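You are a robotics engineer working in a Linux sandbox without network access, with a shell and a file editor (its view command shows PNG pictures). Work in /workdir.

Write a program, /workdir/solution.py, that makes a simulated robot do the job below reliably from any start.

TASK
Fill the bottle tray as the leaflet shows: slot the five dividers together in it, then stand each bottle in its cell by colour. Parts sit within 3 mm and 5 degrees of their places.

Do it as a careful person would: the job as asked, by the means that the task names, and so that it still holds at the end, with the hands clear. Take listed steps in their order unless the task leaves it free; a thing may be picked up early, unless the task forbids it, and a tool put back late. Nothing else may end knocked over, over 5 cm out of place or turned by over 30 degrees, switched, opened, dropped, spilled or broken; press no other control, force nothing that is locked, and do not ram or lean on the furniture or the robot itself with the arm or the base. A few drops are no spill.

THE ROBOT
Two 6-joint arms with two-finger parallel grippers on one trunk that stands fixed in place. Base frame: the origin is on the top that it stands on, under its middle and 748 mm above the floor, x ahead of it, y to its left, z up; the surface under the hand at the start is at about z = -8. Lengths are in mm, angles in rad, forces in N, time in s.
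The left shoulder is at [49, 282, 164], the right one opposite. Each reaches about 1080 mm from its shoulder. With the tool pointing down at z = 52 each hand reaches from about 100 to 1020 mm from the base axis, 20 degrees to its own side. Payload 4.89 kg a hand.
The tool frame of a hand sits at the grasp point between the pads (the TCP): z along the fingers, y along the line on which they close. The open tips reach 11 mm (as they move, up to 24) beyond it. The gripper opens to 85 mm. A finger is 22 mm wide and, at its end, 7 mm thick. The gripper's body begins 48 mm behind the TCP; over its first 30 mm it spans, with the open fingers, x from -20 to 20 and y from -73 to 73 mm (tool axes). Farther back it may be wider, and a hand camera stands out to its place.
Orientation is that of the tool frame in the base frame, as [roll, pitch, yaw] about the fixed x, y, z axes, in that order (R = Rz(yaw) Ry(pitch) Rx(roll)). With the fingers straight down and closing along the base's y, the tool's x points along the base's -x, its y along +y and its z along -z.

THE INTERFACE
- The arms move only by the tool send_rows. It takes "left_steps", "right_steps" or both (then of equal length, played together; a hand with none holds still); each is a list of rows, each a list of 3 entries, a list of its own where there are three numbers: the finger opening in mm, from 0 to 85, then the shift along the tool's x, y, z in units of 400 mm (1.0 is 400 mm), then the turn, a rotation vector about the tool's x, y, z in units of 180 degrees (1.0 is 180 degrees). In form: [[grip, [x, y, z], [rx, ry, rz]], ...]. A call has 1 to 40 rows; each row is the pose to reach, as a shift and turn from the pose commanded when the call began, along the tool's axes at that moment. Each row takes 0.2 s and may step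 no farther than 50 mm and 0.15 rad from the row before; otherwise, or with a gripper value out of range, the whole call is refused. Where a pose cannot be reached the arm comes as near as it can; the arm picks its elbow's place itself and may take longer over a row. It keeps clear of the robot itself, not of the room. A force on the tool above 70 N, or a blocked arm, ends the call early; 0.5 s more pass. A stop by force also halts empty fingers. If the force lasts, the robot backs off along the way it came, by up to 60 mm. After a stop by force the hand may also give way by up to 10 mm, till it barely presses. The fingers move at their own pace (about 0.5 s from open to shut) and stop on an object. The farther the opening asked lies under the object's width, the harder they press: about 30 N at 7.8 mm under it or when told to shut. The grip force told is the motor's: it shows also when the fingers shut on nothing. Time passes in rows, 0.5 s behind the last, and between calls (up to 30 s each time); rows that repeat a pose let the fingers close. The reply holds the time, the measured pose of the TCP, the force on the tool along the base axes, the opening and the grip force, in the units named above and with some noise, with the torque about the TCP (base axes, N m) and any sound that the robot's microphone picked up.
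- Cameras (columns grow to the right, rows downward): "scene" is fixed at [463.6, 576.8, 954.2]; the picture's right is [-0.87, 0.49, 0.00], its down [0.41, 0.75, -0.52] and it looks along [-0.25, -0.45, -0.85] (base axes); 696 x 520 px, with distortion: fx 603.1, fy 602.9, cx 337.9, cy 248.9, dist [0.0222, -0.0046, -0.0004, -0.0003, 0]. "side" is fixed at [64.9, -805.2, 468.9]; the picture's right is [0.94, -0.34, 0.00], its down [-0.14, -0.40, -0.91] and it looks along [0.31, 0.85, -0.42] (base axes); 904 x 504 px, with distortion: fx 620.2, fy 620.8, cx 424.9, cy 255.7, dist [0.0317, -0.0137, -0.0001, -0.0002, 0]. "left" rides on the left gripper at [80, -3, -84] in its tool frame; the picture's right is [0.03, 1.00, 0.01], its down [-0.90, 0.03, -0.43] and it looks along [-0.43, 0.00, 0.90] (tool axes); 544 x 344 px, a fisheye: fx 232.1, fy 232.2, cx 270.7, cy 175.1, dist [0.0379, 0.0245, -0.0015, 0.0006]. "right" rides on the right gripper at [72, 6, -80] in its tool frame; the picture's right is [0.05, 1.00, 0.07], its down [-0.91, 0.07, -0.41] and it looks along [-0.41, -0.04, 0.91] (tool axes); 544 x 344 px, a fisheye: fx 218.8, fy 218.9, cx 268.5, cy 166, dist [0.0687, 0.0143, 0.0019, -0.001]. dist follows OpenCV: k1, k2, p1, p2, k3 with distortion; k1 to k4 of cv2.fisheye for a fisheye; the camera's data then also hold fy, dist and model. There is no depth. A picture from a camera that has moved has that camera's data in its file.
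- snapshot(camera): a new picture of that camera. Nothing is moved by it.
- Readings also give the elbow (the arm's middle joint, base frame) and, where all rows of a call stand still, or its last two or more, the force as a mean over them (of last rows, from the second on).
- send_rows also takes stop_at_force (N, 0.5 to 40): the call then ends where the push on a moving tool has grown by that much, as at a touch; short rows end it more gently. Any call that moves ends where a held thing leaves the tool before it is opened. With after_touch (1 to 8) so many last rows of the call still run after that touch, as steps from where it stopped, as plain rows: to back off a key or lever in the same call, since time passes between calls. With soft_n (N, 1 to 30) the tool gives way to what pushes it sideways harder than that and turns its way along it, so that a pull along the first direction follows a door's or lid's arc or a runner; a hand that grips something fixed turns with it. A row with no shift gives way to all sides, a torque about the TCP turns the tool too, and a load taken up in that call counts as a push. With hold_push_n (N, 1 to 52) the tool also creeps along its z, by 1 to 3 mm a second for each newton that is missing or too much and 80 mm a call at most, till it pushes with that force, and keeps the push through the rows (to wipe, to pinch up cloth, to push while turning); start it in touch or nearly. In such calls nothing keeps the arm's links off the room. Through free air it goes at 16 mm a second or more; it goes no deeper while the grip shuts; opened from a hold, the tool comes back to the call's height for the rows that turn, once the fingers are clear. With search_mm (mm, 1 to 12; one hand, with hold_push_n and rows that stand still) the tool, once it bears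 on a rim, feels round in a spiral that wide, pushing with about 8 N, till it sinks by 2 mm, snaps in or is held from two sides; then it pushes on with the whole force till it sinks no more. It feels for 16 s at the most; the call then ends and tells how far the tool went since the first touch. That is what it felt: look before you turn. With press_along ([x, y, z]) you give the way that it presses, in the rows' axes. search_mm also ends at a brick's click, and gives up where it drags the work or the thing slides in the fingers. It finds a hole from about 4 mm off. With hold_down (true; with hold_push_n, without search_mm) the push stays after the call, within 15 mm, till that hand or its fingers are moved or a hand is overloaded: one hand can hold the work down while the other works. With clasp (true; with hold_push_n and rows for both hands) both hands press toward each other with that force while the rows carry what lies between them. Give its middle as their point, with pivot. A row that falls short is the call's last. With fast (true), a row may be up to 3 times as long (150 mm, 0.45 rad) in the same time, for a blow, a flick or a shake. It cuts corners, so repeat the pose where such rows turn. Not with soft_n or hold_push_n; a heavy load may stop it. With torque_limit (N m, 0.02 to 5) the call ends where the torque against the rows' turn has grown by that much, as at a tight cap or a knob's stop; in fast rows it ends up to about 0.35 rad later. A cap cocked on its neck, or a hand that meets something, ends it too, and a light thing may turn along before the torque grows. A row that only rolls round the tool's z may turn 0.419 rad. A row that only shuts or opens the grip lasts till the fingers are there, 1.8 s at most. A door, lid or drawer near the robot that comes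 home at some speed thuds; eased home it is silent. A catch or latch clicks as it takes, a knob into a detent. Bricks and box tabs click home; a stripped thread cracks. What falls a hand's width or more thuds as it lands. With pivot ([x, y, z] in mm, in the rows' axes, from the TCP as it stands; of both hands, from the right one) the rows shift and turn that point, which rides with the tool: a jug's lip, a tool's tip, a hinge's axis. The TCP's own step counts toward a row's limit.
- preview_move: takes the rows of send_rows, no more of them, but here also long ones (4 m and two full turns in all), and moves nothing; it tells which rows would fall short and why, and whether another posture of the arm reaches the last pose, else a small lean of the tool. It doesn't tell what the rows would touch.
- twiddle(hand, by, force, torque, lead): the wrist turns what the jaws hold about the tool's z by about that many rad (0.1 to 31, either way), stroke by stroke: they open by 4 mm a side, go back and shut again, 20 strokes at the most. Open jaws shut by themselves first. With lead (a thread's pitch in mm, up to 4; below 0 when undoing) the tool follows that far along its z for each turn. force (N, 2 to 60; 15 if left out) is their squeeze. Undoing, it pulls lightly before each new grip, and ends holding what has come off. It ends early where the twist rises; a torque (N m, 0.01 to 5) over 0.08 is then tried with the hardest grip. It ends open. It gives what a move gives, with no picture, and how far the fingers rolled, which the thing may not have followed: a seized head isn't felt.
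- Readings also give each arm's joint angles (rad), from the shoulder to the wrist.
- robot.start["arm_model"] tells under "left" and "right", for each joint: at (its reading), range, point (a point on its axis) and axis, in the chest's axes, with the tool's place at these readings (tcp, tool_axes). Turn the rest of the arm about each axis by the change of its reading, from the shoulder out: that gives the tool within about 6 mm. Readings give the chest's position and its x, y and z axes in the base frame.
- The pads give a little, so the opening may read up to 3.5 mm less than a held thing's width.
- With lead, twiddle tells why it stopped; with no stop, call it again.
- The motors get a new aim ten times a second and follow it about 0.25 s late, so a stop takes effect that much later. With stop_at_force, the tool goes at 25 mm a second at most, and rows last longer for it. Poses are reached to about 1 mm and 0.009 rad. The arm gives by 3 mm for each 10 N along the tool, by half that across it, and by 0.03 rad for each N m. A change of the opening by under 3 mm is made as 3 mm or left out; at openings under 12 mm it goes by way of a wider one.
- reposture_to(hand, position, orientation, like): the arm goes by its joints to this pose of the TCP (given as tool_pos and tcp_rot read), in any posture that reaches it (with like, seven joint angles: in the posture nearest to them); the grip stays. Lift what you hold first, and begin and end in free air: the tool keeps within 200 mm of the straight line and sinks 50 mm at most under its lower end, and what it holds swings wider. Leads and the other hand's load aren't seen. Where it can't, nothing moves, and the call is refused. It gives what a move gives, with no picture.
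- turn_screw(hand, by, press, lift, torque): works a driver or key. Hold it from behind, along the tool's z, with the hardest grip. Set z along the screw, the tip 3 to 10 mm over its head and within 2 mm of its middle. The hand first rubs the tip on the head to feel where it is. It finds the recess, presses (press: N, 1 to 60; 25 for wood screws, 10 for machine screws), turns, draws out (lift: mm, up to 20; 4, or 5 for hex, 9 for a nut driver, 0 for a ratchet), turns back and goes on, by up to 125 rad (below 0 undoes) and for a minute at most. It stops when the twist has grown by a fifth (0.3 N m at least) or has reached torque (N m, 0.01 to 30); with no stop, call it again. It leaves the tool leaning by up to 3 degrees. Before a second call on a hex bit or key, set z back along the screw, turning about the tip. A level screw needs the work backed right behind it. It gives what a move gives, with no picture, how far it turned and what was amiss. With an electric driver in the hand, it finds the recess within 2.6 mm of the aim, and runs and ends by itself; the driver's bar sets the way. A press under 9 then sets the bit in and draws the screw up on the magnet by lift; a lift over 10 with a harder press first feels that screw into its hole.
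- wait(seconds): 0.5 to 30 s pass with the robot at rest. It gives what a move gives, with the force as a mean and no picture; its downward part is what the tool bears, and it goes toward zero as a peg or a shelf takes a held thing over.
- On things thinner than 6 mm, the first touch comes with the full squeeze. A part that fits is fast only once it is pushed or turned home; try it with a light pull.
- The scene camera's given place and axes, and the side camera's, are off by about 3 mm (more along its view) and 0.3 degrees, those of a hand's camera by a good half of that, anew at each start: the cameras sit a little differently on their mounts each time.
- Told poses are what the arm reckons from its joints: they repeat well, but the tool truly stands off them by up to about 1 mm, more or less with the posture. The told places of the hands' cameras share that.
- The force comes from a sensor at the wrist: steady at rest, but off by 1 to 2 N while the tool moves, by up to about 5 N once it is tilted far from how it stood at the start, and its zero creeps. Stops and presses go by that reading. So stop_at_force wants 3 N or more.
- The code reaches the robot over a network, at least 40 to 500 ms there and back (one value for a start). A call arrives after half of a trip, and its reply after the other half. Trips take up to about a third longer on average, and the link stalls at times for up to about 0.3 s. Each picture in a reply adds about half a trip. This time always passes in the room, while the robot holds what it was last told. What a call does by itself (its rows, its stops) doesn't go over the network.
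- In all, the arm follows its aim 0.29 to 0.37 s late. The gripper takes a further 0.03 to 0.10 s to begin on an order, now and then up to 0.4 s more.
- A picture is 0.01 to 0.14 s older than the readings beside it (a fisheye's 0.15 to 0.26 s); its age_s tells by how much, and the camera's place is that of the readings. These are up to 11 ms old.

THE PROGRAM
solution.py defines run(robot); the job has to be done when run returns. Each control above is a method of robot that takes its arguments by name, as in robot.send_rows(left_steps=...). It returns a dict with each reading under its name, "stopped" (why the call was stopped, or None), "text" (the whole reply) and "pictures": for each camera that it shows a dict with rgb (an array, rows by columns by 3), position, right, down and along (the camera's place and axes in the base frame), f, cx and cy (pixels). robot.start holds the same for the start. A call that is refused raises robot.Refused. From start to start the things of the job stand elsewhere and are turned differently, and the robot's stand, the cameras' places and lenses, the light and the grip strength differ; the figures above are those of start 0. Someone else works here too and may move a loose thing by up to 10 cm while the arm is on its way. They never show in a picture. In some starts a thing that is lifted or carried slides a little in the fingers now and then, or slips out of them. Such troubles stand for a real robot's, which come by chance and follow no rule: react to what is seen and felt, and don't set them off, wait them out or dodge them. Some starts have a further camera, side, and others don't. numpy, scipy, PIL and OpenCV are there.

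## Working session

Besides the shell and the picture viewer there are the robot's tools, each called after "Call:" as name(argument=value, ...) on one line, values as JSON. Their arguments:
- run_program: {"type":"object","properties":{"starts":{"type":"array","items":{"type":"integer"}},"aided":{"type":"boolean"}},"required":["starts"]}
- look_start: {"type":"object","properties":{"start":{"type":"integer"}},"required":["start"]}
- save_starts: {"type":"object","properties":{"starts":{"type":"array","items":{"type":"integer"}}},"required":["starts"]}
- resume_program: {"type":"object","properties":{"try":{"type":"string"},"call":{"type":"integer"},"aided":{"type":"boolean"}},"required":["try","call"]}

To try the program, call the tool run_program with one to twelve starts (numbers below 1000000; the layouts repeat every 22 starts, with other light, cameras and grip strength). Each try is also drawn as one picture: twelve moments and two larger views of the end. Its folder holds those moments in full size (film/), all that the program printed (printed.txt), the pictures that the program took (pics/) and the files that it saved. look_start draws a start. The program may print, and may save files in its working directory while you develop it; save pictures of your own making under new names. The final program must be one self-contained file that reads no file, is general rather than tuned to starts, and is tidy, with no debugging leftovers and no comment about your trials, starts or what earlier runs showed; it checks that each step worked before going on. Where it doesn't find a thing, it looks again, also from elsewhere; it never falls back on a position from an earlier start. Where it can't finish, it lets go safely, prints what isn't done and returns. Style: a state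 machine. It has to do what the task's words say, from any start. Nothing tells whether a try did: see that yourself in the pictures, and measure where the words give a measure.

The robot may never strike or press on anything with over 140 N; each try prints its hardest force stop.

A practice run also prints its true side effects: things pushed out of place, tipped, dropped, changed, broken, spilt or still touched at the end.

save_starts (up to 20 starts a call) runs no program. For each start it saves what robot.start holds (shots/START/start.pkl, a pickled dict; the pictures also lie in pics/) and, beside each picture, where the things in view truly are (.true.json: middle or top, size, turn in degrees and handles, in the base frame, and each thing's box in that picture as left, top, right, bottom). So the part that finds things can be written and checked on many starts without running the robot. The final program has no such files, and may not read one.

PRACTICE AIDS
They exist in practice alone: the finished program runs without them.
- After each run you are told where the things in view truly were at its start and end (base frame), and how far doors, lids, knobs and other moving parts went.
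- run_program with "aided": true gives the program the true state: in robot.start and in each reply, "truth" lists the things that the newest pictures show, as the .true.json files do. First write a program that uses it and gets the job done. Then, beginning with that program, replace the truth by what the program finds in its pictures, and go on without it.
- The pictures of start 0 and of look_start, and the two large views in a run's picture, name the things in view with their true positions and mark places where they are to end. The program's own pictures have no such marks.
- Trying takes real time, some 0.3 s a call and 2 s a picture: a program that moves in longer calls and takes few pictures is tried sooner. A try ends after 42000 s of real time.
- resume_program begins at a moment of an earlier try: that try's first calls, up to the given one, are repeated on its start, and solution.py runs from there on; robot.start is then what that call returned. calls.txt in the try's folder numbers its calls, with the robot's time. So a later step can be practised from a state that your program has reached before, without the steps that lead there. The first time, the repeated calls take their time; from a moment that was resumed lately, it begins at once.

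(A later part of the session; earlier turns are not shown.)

```bash
cd /workdir; cat dev/parts/00_head.py dev/parts/60_bench.py
```

```text
"""Fill the bottle tray: the long divider, the four short ones, then the bottles by colour.

The things are found by fitting their known shapes to the edges in the pictures. A state
machine (Job) takes one part after the other from where it is to its place, and looks or
feels after every step. Lengths are in mm, angles in rad, forces in N. A pose is a 4 x 4
matrix; a part's own frame lies in the middle of its foot, x along its length and z up.
"""
import itertools

import cv2
import numpy as np
from scipy import ndimage
from scipy.spatial.transform import Rotation

HANDS = ("left", "right")
X, Y, Z = np.eye(3)

TRAY_HALF = np.array([127.0, 55.0])
TRAY_INNER = np.array([118.0, 46.0])
TRAY_HEIGHT = 46.0
TRAY_FLOOR = 4.0
GROOVES = (-72.0, -24.0, 24.0, 72.0)
GROOVE_MOUTH = 4.5
CELL_COLUMNS = (-96.0, -48.0, 0.0, 48.0, 96.0)
CELL_ROWS = (24.0, -24.0)
COLOURS = ("red", "yellow", "green", "blue", "white")

SIZES = {"tray": (254.0, 110.0, 46.0), "long": (244.0, 4.0, 54.0), "short": (100.0, 4.0, 70.0),
         "bottle": (40.0, 40.0, 104.0), "rack": (90.0, 184.0, 28.0), "leaflet": (420.0, 2.0, 297.0)}
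SLOTS = {"long": GROOVES, "short": (0.0,), "bottle": ()}
SLOT_DEPTH = 28.0
SLOT_GRIP = 48.0
RACK_FLOOR = 8.0
BOTTLE_HEIGHT = 104.0
BOTTLE_RADIUS = 20.0
CAP_RADIUS = 12.0
LEAFLET_LEAN, LEAFLET_FOOT = 0.54, 10.0
LEAFLET_DOTS = [(x, 0.0, z) for z in (74.5, 48.5) for x in (74.5, 100.5, 126.5, 152.5, 178.5)]


# ---------------------------------------------------------------------------- geometry

def unit(v):
    return v / (np.linalg.norm(v, axis=-1, keepdims=True) + 1e-12)


def dot(a, b):
    return np.sum(a * b, axis=-1)


def wrap(angle):
    return (angle + np.pi) % (2 * np.pi) - np.pi


def pose(shift=(0, 0, 0), turn=(0, 0, 0)):
    """The pose with this origin and this rotation vector."""
    T = np.eye(4)
    T[:3, :3] = Rotation.from_rotvec(turn).as_matrix()
    T[:3, 3] = shift
    return T


def inverse(T):
    return np.linalg.inv(T)


def apply(T, points):
    return np.asarray(points, float) @ T[:3, :3].T + T[:3, 3]


def raised(T, by):
    return pose(Z * by) @ T


def turn_of(T):
    return Rotation.from_matrix(T[..., :3, :3]).as_rotvec()


def yaw_of(T):
    return np.arctan2(T[1, 0], T[0, 0])


def angle_between(a, b):
    return np.arccos(np.clip(dot(unit(a), unit(b)), -1, 1))


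def tool_down(point, yaw, lean=0.0):
    """Fingers down at a point, the camera on the side that yaw names; lean raises the camera."""
    return pose(point, Z * yaw) @ pose(turn=X * np.pi) @ pose(turn=Y * lean)


def chain(a, b, radius, count):
    """Balls (x, y, z, radius) from a to b; a and b may be stacks of points."""
    a, b = np.broadcast_arrays(np.asarray(a, float), np.asarray(b, float))
    centres = a[..., None, :] + np.linspace(0, 1, count)[:, None] * (b - a)[..., None, :]
    return np.concatenate([centres, np.full(centres.shape[:-1] + (1,), float(radius))], -1)


def carried(poses, balls):
    """Balls given in a frame, at one pose of that frame or at a stack of them."""
    centres = balls[:, :3] @ np.swapaxes(poses[..., :3, :3], -1, -2) + poses[..., None, :3, 3]
    return np.concatenate([centres, np.broadcast_to(balls[:, 3:], centres.shape[:-1] + (1,))], -1)


def gap_to_balls(moving, fixed):
    """Least gap between each set in a stack of balls and the other balls."""
    apart = np.linalg.norm(moving[..., :, None, :3] - fixed[..., None, :, :3], axis=-1)
    return (apart - moving[..., :, None, 3] - fixed[..., None, :, 3]).min(axis=(-1, -2))


def gap_to_box(moving, box):
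    frame, half = box
    beyond = np.abs((moving[..., :3] - frame[:3, 3]) @ frame[:3, :3]) - half
    apart = np.linalg.norm(np.maximum(beyond, 0), axis=-1) + np.minimum(beyond.max(-1), 0)
    return (apart - moving[..., 3]).min(-1)


class Thing:
    """A thing on the table: its kind, its pose, a bottle's colour, and how sure it is which edge of a divider has the slots."""

    def __init__(self, kind, at, colour=None):
        self.kind, self.at, self.colour = kind, at, colour
        self.size, self.slot_evidence = np.array(SIZES[kind]), 1.0

    @property
    def name(self):
        return f"{self.colour} bottle" if self.colour else f"{self.kind} divider"

    @property
    def middle(self):
        return apply(self.at, Z * self.size[2] / 2)

    @property
    def top(self):
        return apply(self.at, Z * self.size[2])

    @property
    def tilt(self):
        return angle_between(self.at[:3, 2], Z)

    def boxes(self):
        """The boxes (frame, half sizes) that make up anything but a bottle."""
        half = self.size / 2
        own = [(Z * half[2], half)]
        if self.kind == "tray":
            wall = (TRAY_HALF[0] - TRAY_INNER[0]) / 2
            own = [(Z * half[2] + side * axis * (half - wall), half + axis * (wall - half)) for axis in (X, Y) for side in (-1, 1)]
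        elif self.kind == "rack":
            own = [((x, 0, half[2]), np.array([8.0, 86.0, half[2]])) for x in (-28, 28)]
            own.append((Z * RACK_FLOOR / 2, np.array([*half[:2], RACK_FLOOR / 2])))
        return [(self.at @ pose(centre), extent) for centre, extent in own]

    def covers(self, point, margin=0.0):
        """Whether a point lies over or under the thing's foot."""
        return bool((np.abs(apply(inverse(self.at), point)[:2]) < self.size[:2] / 2 + margin).all())

    def balls(self):
        """Balls that fill a bottle, or line a divider's lower edge and ends."""
        if self.kind == "bottle":
            own = np.vstack([chain(Z * 16, Z * 64, 21, 4), chain(Z * 88, Z * 93, 13, 2)])
        else:
            end, up = X * (self.size[0] / 2 - 2), Z * (self.size[2] - 2)
            own = np.vstack([chain(Z * 3 - end, Z * 3 + end, 4, int(self.size[0] / 12)),
                             chain(end + Z * 15, end + up, 4, 4), chain(Z * 15 - end, up - end, 4, 4)])
        return carried(self.at, own)


# ---------------------------------------------------------------------------- what is where

STOCK = {("short", None): len(GROOVES), ("long", None): 1, **{("bottle", colour): len(CELL_ROWS) for colour in COLOURS}}
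RESTING_DOUBT = {"bottle": (2, 2, 0, 0, 0, 0), "short": (3, 1.5, 0, 0, 0, 0.02), "long": (4, 1.5, 0, 0, 0, 0.015)}
MOST_RETAKES = 3
TILTED_DOUBT = {"bottle": (0.7, 3, 2, 0.04, 0.01, 0), "short": (1.5, 0.2, 1.5, 0.004, 0.02, 0.004),
                "long": (2, 0.2, 1.5, 0.004, 0.01, 0.003)}


def area_round(point, reach):
    return point[:2] - reach, point[:2] + reach


def tiles(area):
    """Overlapping pieces of an area, each small enough to search for a fallen part."""
    counts = np.ceil((area[1] - area[0] - 120) / 401).astype(int)
    step = (area[1] - area[0] - 120) / counts
    return [(area[0] + step * index, area[0] + step * index + step + 120) for index in np.ndindex(*counts)]


class Place:
    """Where a part belongs, in the tray's frame, and the part that has been put there."""

    def __init__(self, kind, at, colour=None):
        self.wants = Thing(kind, at, colour)
        self.part, self.retakes = None, 0

    @property
    def given_up(self):
        return self.retakes > MOST_RETAKES

    def vacate(self):
        """Takes the part as not in place, so that it is put anew; after too many tries it is left as it is."""
        self.retakes += 1
        if not self.given_up:
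            self.part = None


class Bench:
    """What is known of the things: the tray with its places, the loose parts and the fixtures."""

    def __init__(self, cameras):
        self.mounts = {camera: np.zeros(6) for camera in cameras}
        self.table = -5.0
        self.tray = self.rack = self.leaflet = None
        self.stock, self.loose = dict(STOCK), []
        self.places = [Place("long", pose(Z * TRAY_FLOOR))]
        self.places += [Place("short", pose((x, 0, TRAY_FLOOR), Z * np.pi / 2)) for x in GROOVES]

    def things(self):
        placed = [place.part for place in self.places]
        return [thing for thing in [self.tray, self.rack, self.leaflet] + placed + self.loose if thing]

    def goal(self, place):
        return self.tray.at @ place.wants.at

    def knows_cells(self):
        return any(place.wants.colour for place in self.places)

    def missing(self, kind, colour):
        return self.stock[kind, colour] - sum((thing.kind, thing.colour) == (kind, colour) for thing in self.things())

    def complete(self):
        return bool(self.tray) and self.knows_cells() and not any(self.missing(*sort) for sort in STOCK)

    def write_off(self):
        """Goes on without the parts that cannot be found."""
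        self.stock = {sort: count - self.missing(*sort) for sort, count in self.stock.items()}

    def rests(self, part):
        """Whether a loose part stands as it was set out: a bottle on the table, a divider in the rack."""
        foot = self.table + RACK_FLOOR * (part.kind != "bottle")
        return part.tilt < 0.06 and abs(part.at[2, 3] - foot) < 4 and not self.tray.covers(part.middle)

    def sits_in(self, part, place):
        """Whether a part has entered a place, even if it is not yet right in it."""
        off = inverse(self.goal(place)) @ part.at
        if part.kind == "short":
            return abs(off[1, 0]) < 0.1 and part.tilt < 0.5 and np.hypot(off[0, 3] / 2, off[1, 3]) < 6 and off[2, 3] < SLOT_GRIP
        square = part.kind == "bottle" or abs(off[1, 0]) < 0.1
        return square and part.tilt < 0.25 and np.hypot(*off[:2, 3]) < 6 and off[2, 3] < 40

    def due(self):
        """The parts for the leaflet's first open step, each with its possible places; fallen ones go first, then the back row."""
        steps = [[place for place in step if not place.part] for step in (self.places[:1], self.places[1:5], self.places[5:])]
        choices = []
        for part in self.loose:
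            places = [place for place in next(filter(None, steps), []) if place.wants.name == part.name]
            if places:
                choices.append((part, [place for place in places if self.sits_in(part, place)] or places))
        return sorted(choices, key=lambda choice: (self.rests(choice[0]), self.places.index(choice[1][0]) // 5))

    def fill(self, place, part):
        place.part, part.at = part, self.goal(place)

    def doubt(self, part):
        """Forgets a fallen part that may have been touched, so that it is looked for anew."""
        if part in self.loose and not self.rests(part):
            self.loose.remove(part)

    def put_tray(self, at):
        """Takes the tray, which is alike from both sides, with its front as it was or toward the robot."""
        front = yaw_of(self.tray.at) if self.tray else -np.pi / 2
        self.tray = Thing("tray", at @ pose(turn=Z * np.pi * (abs(wrap(yaw_of(at) - front)) > np.pi / 2)))
        for place in self.places:
            if place.part:
                self.fill(place, place.part)

    def round_tray(self, at, extra=()):
        """The other things, were the tray at this pose."""
        inside = [Thing(p.wants.kind, at @ p.wants.at) for p in self.places if p.part]
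        return inside + self.loose + list(extra)

    def track_tray(self, views, area, held=()):
        """Fits the tray where it was, or else looks for it in the area; tells whether it was seen."""
        at = self.tray and self.tray.at
        for _ in range(2):
            if at is not None:
                tray = Thing("tray", raised(at, self.table - at[2, 3]))
                if Fit(tray, views, self.round_tray(tray.at, held), (2, 2, 0, 0, 0, 0.015), reach=6).holds(0.6, 30):
                    self.put_tray(tray.at)
                    return True
            at = find_tray(views, area, self.table, lambda guess: self.round_tray(guess, held))
            if at is None:
                break
            if not self.tray:
                self.table = at[2, 3]
        return False

    def match_views(self, views, held):
        """Makes the further views agree with the first on where the tray is."""
        tray = Thing("tray", self.tray.at)
        mounts = {view.camera: view.detach() for view in views[1:]}
        Fit(tray, views, self.round_tray(tray.at, held), (2, 2, 0, 0, 0, 0.01), reach=4.5, mounts=mounts)
        self.put_tray(tray.at)

    def calibrate(self, views):
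        """Fits the cameras' mounts and the table's height along with the tray."""
        tray = Thing("tray", self.tray.at)
        before = {camera: mount.copy() for camera, mount in self.mounts.items()}
        if Fit(tray, views, self.round_tray(tray.at), (2, 2, 3, 0, 0, 0.01), mounts=self.mounts).holds(0.8, 200):
            self.table = tray.at[2, 3]
            self.put_tray(tray.at)
            return True
        for camera, mount in before.items():
            self.mounts[camera][:] = mount
        return False

    def read_leaflet(self, views, area):
        self.leaflet = self.leaflet or find_leaflet(views, area, self.table, self.things())
        colours = self.leaflet and not self.knows_cells() and read_leaflet(self.leaflet, views, self.things())
        if colours:
            cells = itertools.product(CELL_ROWS, CELL_COLUMNS)
            self.places += [Place("bottle", pose((x, y, TRAY_FLOOR)), colour) for (y, x), colour in zip(cells, colours)]

    def refit(self, part, views):
        if part.tilt < 0.06:
            return Fit(part, views, self.things(), RESTING_DOUBT[part.kind], Z * part.size[2], reach=6)
        return Fit(part, views, self.things(), TILTED_DOUBT[part.kind], Z * part.size[2] / 2, reach=6)

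    def verify(self, places, views, off_centre):
        """Empties the places whose part is not seen there, or is a bottle too far off centre; tells whether all was well."""
        self.track_tray(views, area_round(self.tray.middle, 260))
        filled = [place for place in places if place.part and not place.given_up]
        for place in filled:
            part, fit = place.part, self.refit(place.part, views)
            astray = fit.holds() and part.kind == "bottle" and np.hypot(*fit.state[:2]) > off_centre
            if astray or fit.count >= 30 and fit.support < 0.4:
                place.vacate()
                self.loose += [part] * bool(astray and not place.part)
            else:
                part.at = fit.start
        return all(place.part for place in filled)

    def is_free(self, part):
        """Whether a part that stands here would be clear of the tray and of the known parts."""
        if self.tray and self.tray.covers(part.middle, 5):
            return False
        return not any(other.covers(part.middle, 14) or part.covers(other.middle, 14) for other in self.loose)

    def free_spots(self):
        """Spots on the table round the tray, the freest first."""
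        spots = np.array([(x, self.tray.middle[1] + y, self.table) for x in range(160, 480, 40) for y in range(-400, 401, 40)])
        return spots[np.argsort(depth_in(self.things(), spots + 20 * Z))][:40]

    def update(self, views, area, sureness=0.8):
        """Refits the loose parts in the area, forgets those that have gone, and looks whether missing ones stand there."""
        for part in list(self.loose):
            if (part.middle[:2] > area[0]).all() and (part.middle[:2] < area[1]).all():
                fit = self.refit(part, views)
                if not fit.holds(0.5):
                    part.at = fit.start
                    if fit.count >= 40:
                        self.loose.remove(part)
        for kind in RESTING_DOUBT:
            if any(self.missing(*sort) for sort in STOCK if sort[0] == kind):
                guesses = [part for part in find_standing(kind, views, area, self.table) if self.missing(kind, part.colour)]
                fits = [self.refit(part, views) for part in guesses if self.is_free(part)]
                for fit in sorted(fits, key=lambda fit: -fit.support):
                    part = fit.thing
                    if self.missing(kind, part.colour) and self.is_free(part):
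                        again = self.refit(part, views)
                        if again.holds(sureness, 40) and again.end_support > sureness - 0.5:
                            self.adopt(part, views)
        self.place_rack()

    def sightings(self, views, area):
        """For each sort of part that is missing, its best fit in the area, however it may lie."""
        lost = [Thing(kind, np.eye(4), colour) for kind, colour in STOCK if self.missing(kind, colour)]
        return [fit for part in lost for fit in find_fallen(part, views, area, self.table, self.things())[:1]]

    def check_slots(self, part, views):
        """Tells whether a divider's slots are on the edge where they were thought to be; if not, turns its frame over."""
        evidence = part.slot_evidence + slot_evidence(part, views, self.things())
        part.slot_evidence = abs(evidence)
        if evidence < 0:
            part.at = part.at @ pose(Z * part.size[2], X * np.pi)
        return evidence >= 0

    def adopt(self, part, views):
        """Takes a part as found; a tilted bottle's frame is turned so that its y is level."""
        if part.kind == "bottle" and part.tilt > 0.01:
            part.at = part.at @ pose(turn=Z * np.arctan2(part.at[2, 1], part.at[2, 0]))
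        self.check_slots(part, views)
        self.loose.append(part)

    def place_rack(self):
        shorts = [part for part in self.loose if part.kind == "short" and self.rests(part)]
        if len(shorts) == len(GROOVES) and np.ptp([part.middle @ shorts[0].at[:3, 0] for part in shorts]) < 12:
            middle = np.mean([part.middle for part in shorts], axis=0)
            self.rack = Thing("rack", pose((*middle[:2], self.table), Z * yaw_of(shorts[0].at)))
```

```bash
cd /workdir; cat dev/parts/80_job.py
```

```text
# ---------------------------------------------------------------------------- the job

TOUCH = 6.0
PUSH = {"long": 6.0, "short": 10.0, "bottle": 6.0}
PRESS, DRAG_PUSH = 14.0, 8.0
HELD_DOUBT = {"bottle": (1.5, 0.4, 3, 0.004, 0.03, 0), "short": (2, 0.5, 4, 0.005, 0.04, 0.005),
              "long": (2, 0.5, 4, 0.005, 0.03, 0.005)}
EDGE_ON_DOUBT = (0.1, 0.5, 0.1, 0.005, 0.001, 0.005)
NUDGES = [(0, 0), (0, 0), (1.5, 0), (-1.5, 0), (0, 1.5), (0, -1.5), (3, 0), (-3, 0), (0, 3), (0, -3)]
SLIPS = [pose((x, 0, z), Y * pitch) for x in (0, 9, -9, 18, -18) for z in (0, -7) for pitch in (0, 0.1, -0.1)]
OFF_CENTRE = 1.9
MOST_STEPS, MOST_SETBACKS, MOST_SEARCHES, MOST_REPEATS = 1200, 24, 4, 4
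MIDDLE_STATIONS = [(330, 50, 1.57), (490, 150, 3.14), (320, 240, 3.14), (440, 215, 2.2)]
SIDE_STATIONS = [(330, 740, -1.57), (200, 890, -1.57), (390, 940, -2.4), (280, 1090, -1.57), (330, 1120, 3.14)]


class Job:
    """The state machine: each state is a method that returns the next state, or None at the end."""

    def __init__(self, robot):
        self.bench = Bench(robot.start["pictures"])
        self.hands = Hands(robot, self.bench)
        self.scene = robot.start["pictures"]["scene"]
        self.area = self.focus = self.move = self.stuck = None
        self.views, self.leads, self.failures, self.drags = [], [], [], []
        self.steps = self.searches = self.setbacks = self.handovers = 0

    def run(self):
        state = self.survey
        while state:
            state = self.step(state)

    def step(self, state):
        self.steps += 1
        if self.steps == MOST_STEPS:
            return self.give_up
        try:
            return state()
        except (Setback, self.hands.robot.Refused) as setback:
            print(f"{state.__name__}: {setback}")
            self.setbacks += 1
            if state in (self.give_up, self.finish):
                return self.finish if state == self.give_up else None
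            return self.recover if self.setbacks < MOST_SETBACKS else self.give_up

    # ---- finding the things

    def overview(self):
        """Views of the area from high up."""
        hands, middle, views = self.hands, self.area[:, 1].mean(), []
        for hand, side in zip(HANDS, (1, -1)):
            for x, y, yaw in MIDDLE_STATIONS if middle == 0 else SIDE_STATIONS if middle * side > 0 else []:
                views += hands.look_from(hand, tool_down((x, side * y, SAFE_HEIGHT), side * yaw))
        return views

    def survey(self):
        """Looks over the bench, first where the scene camera points, till the tray is found."""
        bench, hands = self.bench, self.hands
        for hand in HANDS:
            hands.move(hand, [raised(hands.at(hand), max(SAFE_HEIGHT - hands.at(hand)[2, 3], 0))])
        eye, along = np.array(self.scene["position"]), np.array(self.scene["along"])
        aim = eye[1] - eye[2] * along[1] / along[2]
        for middle in sorted((0, 1100, -1100), key=lambda y: abs(y - aim)):
            self.area = np.array([(-60, middle - 640), (760, middle + 640)])
            self.views = self.overview() + hands.fixed_views()
            if bench.track_tray(self.views, self.area):
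                bench.calibrate(self.views)
                bench.read_leaflet(self.views, self.area)
                bench.update(self.views, self.area, sureness=0.55)
                self.focus = bench.tray.middle
                return self.calibrate
        return self.finish

    def calibrate(self):
        """Looks at the tray from close by, to learn how the cameras sit."""
        for hand in reversed(HANDS):
            self.views += self.hands.look_round(self.bench.tray.top, 225, 3, hand)
        self.bench.calibrate(self.views)
        return self.choose

    def search(self):
        """Looks for what is missing: first round the spot of the last trouble, then all over the bench."""
        bench, hands = self.bench, self.hands
        self.searches += 1
        if self.searches > MOST_SEARCHES:
            bench.write_off()
            return self.choose if bench.complete() else self.finish
        views = hands.look_round(self.focus, 230 + 45 * self.searches, 4, turn=self.searches)
        area = area_round(self.focus, 260)
        if self.searches > 1:
            views, area = views + self.overview(), self.area
        views += hands.fixed_views()
        bench.track_tray(views, area)
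        bench.read_leaflet(views, self.area)
        bench.update(views, area)
        fits = [fit for tile in tiles(area) for fit in bench.sightings(views, tile)]
        self.leads = [fit.thing for fit in sorted(fits, key=lambda fit: -fit.merit)[:4] if fit.merit > 0.3]
        return self.examine

    def examine(self):
        """Looks closely at each spot where a missing part seems to lie."""
        bench = self.bench
        self.leads = [lead for lead in self.leads if bench.missing(lead.kind, lead.colour)]
        if not self.leads:
            return self.choose
        point = self.leads.pop(0).middle
        views = self.hands.look_round(point, 230, 5)
        for fit in bench.sightings(views, area_round(point, 170)):
            if fit.merit > 0.55:
                bench.adopt(fit.thing, views)
        return self.examine

    def recover(self):
        """Frees the hands that hold nothing; then goes on with a part that is still held, or searches."""
        bench, hands, move = self.bench, self.hands, self.move
        if not bench.tray:
            return self.survey
        if not move:
            return self.search
        if hands.holds(move.hand):
            move.setbacks += 1
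            return self.release if move.engaged else self.review if move.setbacks <= MOST_REPEATS else self.put_down
        if move.place.part:
            move.place.vacate()
        if not hands.load[move.hand]:
            self.failures.append((move.hand, move.pick))
        hands.load[move.hand], self.move = None, move.giver if hands.load[other_hand(move.hand)] else None
        self.focus = np.append(hands.at(move.hand)[:2, 3], bench.table + 40)
        bench.doubt(move.part)
        hands.follow(move.hand, [lookout(hands.aim[move.hand])], row=20.0)
        hands.grip(move.hand, 85.0)
        return self.recover

    def review(self):
        """With a part for the tray still in hand, looks from elsewhere where the tray is."""
        bench, hands, move = self.bench, self.hands, self.move
        if move.end_spin is not None:
            views = hands.look_round(bench.tray.top, 300, 2, turn=move.setbacks) + hands.fixed_views()
            bench.track_tray(views, area_round(bench.tray.middle, 300))
        return self.carry

    # ---- taking a part

    def choose(self):
        """Picks the next part, its place and a move; of parts that are equally due, those by the arms' bases go first."""
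        bench, hands = self.bench, self.hands
        self.move = None
        if not bench.complete():
            return self.search
        self.searches = self.handovers = 0
        bench.loose.sort(key=lambda part: min(np.linalg.norm(part.middle - arm.base) for arm in hands.arms.values()))
        for part, places in bench.due():
            planners = [Planner(hands, part, place, self.failures) for place in places]
            for move in filter(None, (planner.first_move() for planner in planners)):
                self.move = min(move, self.move or move, key=lambda move: move.cost)
                if move.cost < HANDOVER_COST:
                    break
            if self.move and self.move.cost < MOST_COST:
                return self.approach
            self.move, self.stuck = None, planners[0]
            if not bench.rests(part):
                return self.drag
        return self.inspect

    def drag(self):
        """Drags a fallen part that no grip can take toward free room, under the shut fingertips."""
        hands, part = self.hands, self.stuck.part
        plan = self.stuck.drag([shift for spot, shift in self.drags if np.linalg.norm(spot - part.middle) < 20])
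        self.focus = part.middle
        if plan:
            hand, touch, shift = plan
            self.drags.append((part.middle, shift))
            hands.go(hand, raised(touch, 70), then=[touch, pose(shift) @ touch])
            hands.grip(hand, 0.0)
            hands.follow(hand, [raised(touch, -15)], row=4.0, stop_at_force=TOUCH)
            hands.follow(hand, [pose(shift) @ hands.aim[hand]], row=4.0, hold_push_n=DRAG_PUSH, press_along=(-Z @ touch[:3, :3]).tolist())
            hands.move(hand, [raised(hands.aim[hand], 70)])
            hands.grip(hand, 85.0)
        self.failures.clear()
        self.bench.doubt(part)
        raise Setback(f"no grip could take the {part.name} as it lay")

    def approach(self):
        """Goes to above the part and looks whether it is still there."""
        bench, hands, move = self.bench, self.hands, self.move
        self.focus = move.part.middle
        cramped = hands.space(move.hand, True, 85.0).room([lookout(move.pick)])[0] < 0
        hands.opening[move.hand] = move.grip.openings[0] if cramped else 85.0
        if not hands.try_go(move.hand, lookout(move.pick), then=[move.pick]):
            self.failures.append((move.hand, move.pick))
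            return self.choose
        views, area = [hands.view(move.hand)], area_round(self.focus, 150)
        if move.engaged:
            bench.track_tray(views, area)
        bench.update(views, area)
        if move.part not in bench.loose and not bench.complete():
            raise Setback(f"the {move.part.name} is not where it was")
        if move.part in bench.loose and bench.complete() and np.linalg.norm(move.part.middle - self.focus) < 6:
            return self.grasp
        return self.choose

    def grasp(self):
        """Feels down to the part and shuts the fingers on it."""
        hands, move = self.hands, self.move
        hand, grip = move.hand, move.grip
        hands.opening[hand] = grip.openings[0]
        hands.move(hand, [hands.aim[hand], backed(move.pick, APPROACH)])
        hands.settle(hand, backed(move.pick, APPROACH))
        hold = move.pick
        if hands.follow(hand, [move.pick], row=4.0, stop_at_force=TOUCH):
            short = np.linalg.norm((hands.at(hand) - move.pick)[:3, 3])
            if short > grip.give + 5:
                raise Setback("the fingers met something on their way to the part")
            hold = backed(move.pick, short) @ pose(0.8 * Z * (tip_reach(grip.openings[0]) - tip_reach(grip.width)))
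            hands.settle(hand, hold)
        if not -3 <= hands.grip(hand, 0.0) - grip.width <= 3 + grip.slack:
            hands.grip(hand, grip.openings[0])
            raise Setback("the fingers did not shut on the part as they should")
        hands.load[hand] = Thing(move.part.kind, inverse(hold) @ move.pick @ inverse(grip.tool))
        if move.giver:
            return self.take_over
        self.bench.loose.remove(move.part)
        return self.insert if move.engaged else self.lift

    def lift(self):
        hands, move, part = self.hands, self.move, self.move.part
        rise = LIFT[part.kind] if self.bench.rests(part) else max(LIFT.values())
        hands.move(move.hand, move.grip.way_up(hands.aim[move.hand], rise, part.tilt), row=15.0)
        return self.carry

    def hand_over(self):
        """Holds the part out to the other hand, which comes and looks how it sits."""
        hands, held = self.hands, self.move
        self.handovers += 1
        plan = Planner(hands, held.part, held.place, self.failures).handover(held)
        if not plan or self.handovers > 2 * MOST_REPEATS:
            return self.put_down
        offer, self.move = plan
        held.part.at = offer @ hands.load[held.hand].at
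        hands.go(held.hand, offer)
        hands.go(self.move.hand, lookout(self.move.pick))
        self.fit_held(held, [hands.view(hand) for hand in HANDS], FALLEN_DOUBT[held.part.kind])
        return self.grasp

    def take_over(self):
        """The giving hand lets go and draws back."""
        hands, giver = self.hands, self.move.giver
        hands.grip(giver.hand, giver.grip.openings[1])
        hands.load[giver.hand] = None
        hands.move(giver.hand, [hands.aim[giver.hand] @ pose(-60 * Z)], row=20.0)
        hands.grip(giver.hand, 85.0)
        return self.carry

    # ---- putting it in its place

    def seat(self):
        """The tool's pose with the part at its goal."""
        move = self.move
        nudge = pose((*NUDGES[move.tries], 0))
        return self.bench.goal(move.place) @ move.end_spin @ nudge @ inverse(self.hands.load[move.hand].at)

    def height(self):
        """How far the held part is above its seat."""
        return self.hands.at(self.move.hand)[2, 3] - self.seat()[2, 3]

    def carry(self):
        """Takes the part to above its place, and the other hand to where it can watch."""
        hands, move = self.hands, self.move
        if move.end_spin is None:
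            return self.hand_over
        seat = self.seat()
        arrival, entry = raised(seat, ARRIVAL[move.part.kind]), raised(seat, ENTRY[move.part.kind])
        if not hands.try_go(move.hand, arrival, then=[seat]):
            return self.put_down
        move.part.at = entry @ hands.load[move.hand].at
        move.watched = hands.watch(other_hand(move.hand), move.part, [entry, arrival, seat])
        return self.show

    def show(self):
        """Where no hand can watch, turns a divider's face to the scene camera to see how it sits in the fingers."""
        hands, move = self.hands, self.move
        if move.watched or move.engaged or move.part.kind == "bottle":
            return self.align
        middle = apply(hands.aim[move.hand], hands.load[move.hand].middle)
        ray = self.scene["position"] - middle
        turn = wrap(2 * (np.arctan2(ray[0], -ray[1]) - yaw_of(move.part.at))) / 2
        for angle in (0.7 * turn, 0.7 * wrap(turn + np.pi), 0):
            if hands.try_go(move.hand, pose(middle + 25 * Z, Z * angle) @ pose(-middle) @ hands.aim[move.hand]):
                self.measure(face_on=True)
                break
        hands.go(move.hand, raised(self.seat(), ARRIVAL[move.part.kind]))
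        return self.align

    def fit_held(self, move, views, doubt, slips=SLIPS):
        """Finds how the part sits in the fingers of the move's hand; it may have slid in them."""
        hands, hand, part = self.hands, move.hand, move.part
        if not hands.holds(hand):
            raise Setback("the part has slipped out")
        part.at = hands.at(hand) @ hands.load[hand].at
        pivot, fits = pose(move.grip.point), []
        for slip in slips:
            guess = Thing(part.kind, part.at @ pivot @ slip @ inverse(pivot), part.colour)
            fits.append(Fit(guess, views, self.bench.things(), doubt, move.grip.point, reach=12))
            if fits[0].support > 0.65 and fits[0].end_support > 0.55:
                break
        best = max(fits, key=lambda fit: 2 * fit.support + fit.end_support + 0.3 * (fit is fits[0]))
        if best.holds(0.5):
            part.at = best.thing.at
            hands.load[hand].at = inverse(hands.at(hand)) @ part.at

    def measure(self, face_on):
        """Looks where the tray is and how the part sits in the fingers."""
        bench, hands, move = self.bench, self.hands, self.move
        hand, part = move.hand, move.part
        views = [hands.view(hand)] + ([hands.view(other_hand(hand))] if move.watched else hands.fixed_views())
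        part.at = hands.at(hand) @ hands.load[hand].at
        if not bench.track_tray(views, area_round(bench.tray.middle, 260), [part]):
            raise Setback("the tray is not to be seen")
        bench.match_views(views, [part])
        if face_on:
            self.fit_held(move, views, HELD_DOUBT[part.kind])
        else:
            self.fit_held(move, views, EDGE_ON_DOUBT, SLIPS[:1])
        if face_on and not move.engaged and not bench.check_slots(part, views):
            hands.load[hand].at, move.end_spin = inverse(hands.at(hand)) @ part.at, None
            raise Setback(f"the {part.name} is upside down")

    def align(self):
        """Brings the part right over its place, till a new look asks for next to no change."""
        hands, hand = self.hands, self.move.hand
        for _ in range(1 if self.move.engaged else 4):
            self.measure(face_on=self.move.watched or self.move.part.kind == "bottle")
            entry = raised(self.seat(), self.move.entry)
            miss = entry[:3, 3] - hands.at(hand)[:3, 3]
            if np.linalg.norm(miss[:2]) > 30:
                raise Setback("the tray has been moved")
            if np.linalg.norm(miss) < 4:
                break
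            hands.move(hand, [raised(entry, max(-miss[2], 0)), entry], row=15.0)
        return self.insert

    def insert(self):
        """Lowers the part till it bears; where that is short of its seat, backs off to look and try again."""
        hands, move, kind = self.hands, self.move, self.move.part.kind
        hands.settle(move.hand, raised(self.seat(), move.entry))
        hands.follow(move.hand, [raised(hands.aim[move.hand], -self.height() - 6)], row=3.0, stop_at_force=PUSH[kind])
        if not hands.holds(move.hand):
            raise Setback("the part has slipped out")
        if self.height() < 8:
            return self.release
        if move.tries + 1 >= (MOST_REPEATS if move.engaged else len(NUDGES)):
            return self.release if move.engaged else self.put_down
        move.tries += 1
        if kind == "short" and self.height() < SLOT_GRIP:
            move.entry = self.height() + 2
        hands.move(move.hand, [raised(hands.aim[move.hand], move.entry - self.height())], row=10.0)
        return self.show

    def release(self):
        hands, move = self.hands, self.move
        hands.grip(move.hand, move.grip.openings[1])
        hands.load[move.hand] = None
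        self.bench.fill(move.place, move.part)
        hands.move(move.hand, [raised(hands.aim[move.hand], 40)], row=20.0)
        return self.press if move.part.kind == "short" else self.check

    def press(self):
        """Presses a short divider home at its middle, with the shut fingers, and feels whether it is."""
        hands, move = self.hands, self.move
        hands.grip(move.hand, 0.0)
        at = hands.aim[move.hand]
        tip = apply(at, (-10 * np.clip(10 * at[2, 0], -1, 1), 3, FINGER_REACH))
        home = pose(move.part.top - tip) @ at
        hands.move(move.hand, [raised(home, tip[2] - move.part.top[2])])
        hands.follow(move.hand, [raised(home, -10)], row=3.0, stop_at_force=PRESS)
        if abs(hands.at(move.hand)[2, 3] - home[2, 3]) > 7:
            move.place.vacate()
        hands.move(move.hand, [raised(hands.aim[move.hand], 15)])
        return self.check

    def check(self):
        """Looks whether the part sits in its place."""
        hands, move = self.hands, self.move
        hands.move(move.hand, [raised(hands.aim[move.hand], 30)])
        hands.grip(move.hand, 85.0)
        self.focus = move.part.middle
        self.bench.verify([move.place], [hands.view(move.hand)], OFF_CENTRE)
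        return self.choose

    # ---- ending

    def inspect(self):
        """Looks at the tray from several sides, to see that all has stayed in place."""
        bench = self.bench
        self.focus = bench.tray.middle
        views = self.hands.look_round(bench.tray.top + 30 * Z, 225, 3)
        return self.finish if bench.verify(bench.places, views, OFF_CENTRE + 0.5) else self.choose

    def set_down(self):
        """Lowers what a hand holds onto a free spot of the table, or else where it is, and lets go of it."""
        hands = self.hands
        for hand in filter(hands.holds, HANDS):
            balls = carried(hands.aim[hand], hands.load[hand].balls())
            foot = np.append(balls[:, :2].mean(0), (balls[:, 2] - balls[:, 3]).min())
            goals = [pose(spot + 20 * Z - foot) @ hands.aim[hand] for spot in self.bench.free_spots()]
            for goal in itertools.islice(itertools.compress(goals, hands.space(hand, True).room(goals) > 8), 3):
                if hands.try_go(hand, goal):
                    break
            hands.follow(hand, [raised(hands.aim[hand], self.bench.table - hands.aim[hand][2, 3])], row=4.0, stop_at_force=TOUCH)
            hands.grip(hand, min(hands.width(hand) + 14, 85.0))
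            hands.load[hand], self.focus = None, hands.at(hand)[:3, 3]
            hands.move(hand, [backed(hands.aim[hand], 70)], row=20.0)
            hands.grip(hand, 85.0)
        self.move = None

    def put_down(self):
        """Puts down a part that cannot be brought to its place as it is held, to take it anew."""
        part = self.move.part
        self.set_down()
        raise Setback(f"the {part.name} had to be put down")

    def give_up(self):
        self.set_down()
        return self.finish

    def finish(self):
        """Tells what is not done, and takes the hands clear."""
        bench, hands = self.bench, self.hands
        undone = [place.wants.name for place in bench.places if not place.part or place.given_up] + ["the bottles"] * (not bench.knows_cells())
        print("Not in place: " + ", ".join(undone) if undone else "The tray is filled.")
        for hand in HANDS:
            hands.follow(hand, [raised(hands.aim[hand], max(250 - hands.aim[hand][2, 3], 0))])


def run(robot):
    Job(robot).run()
```

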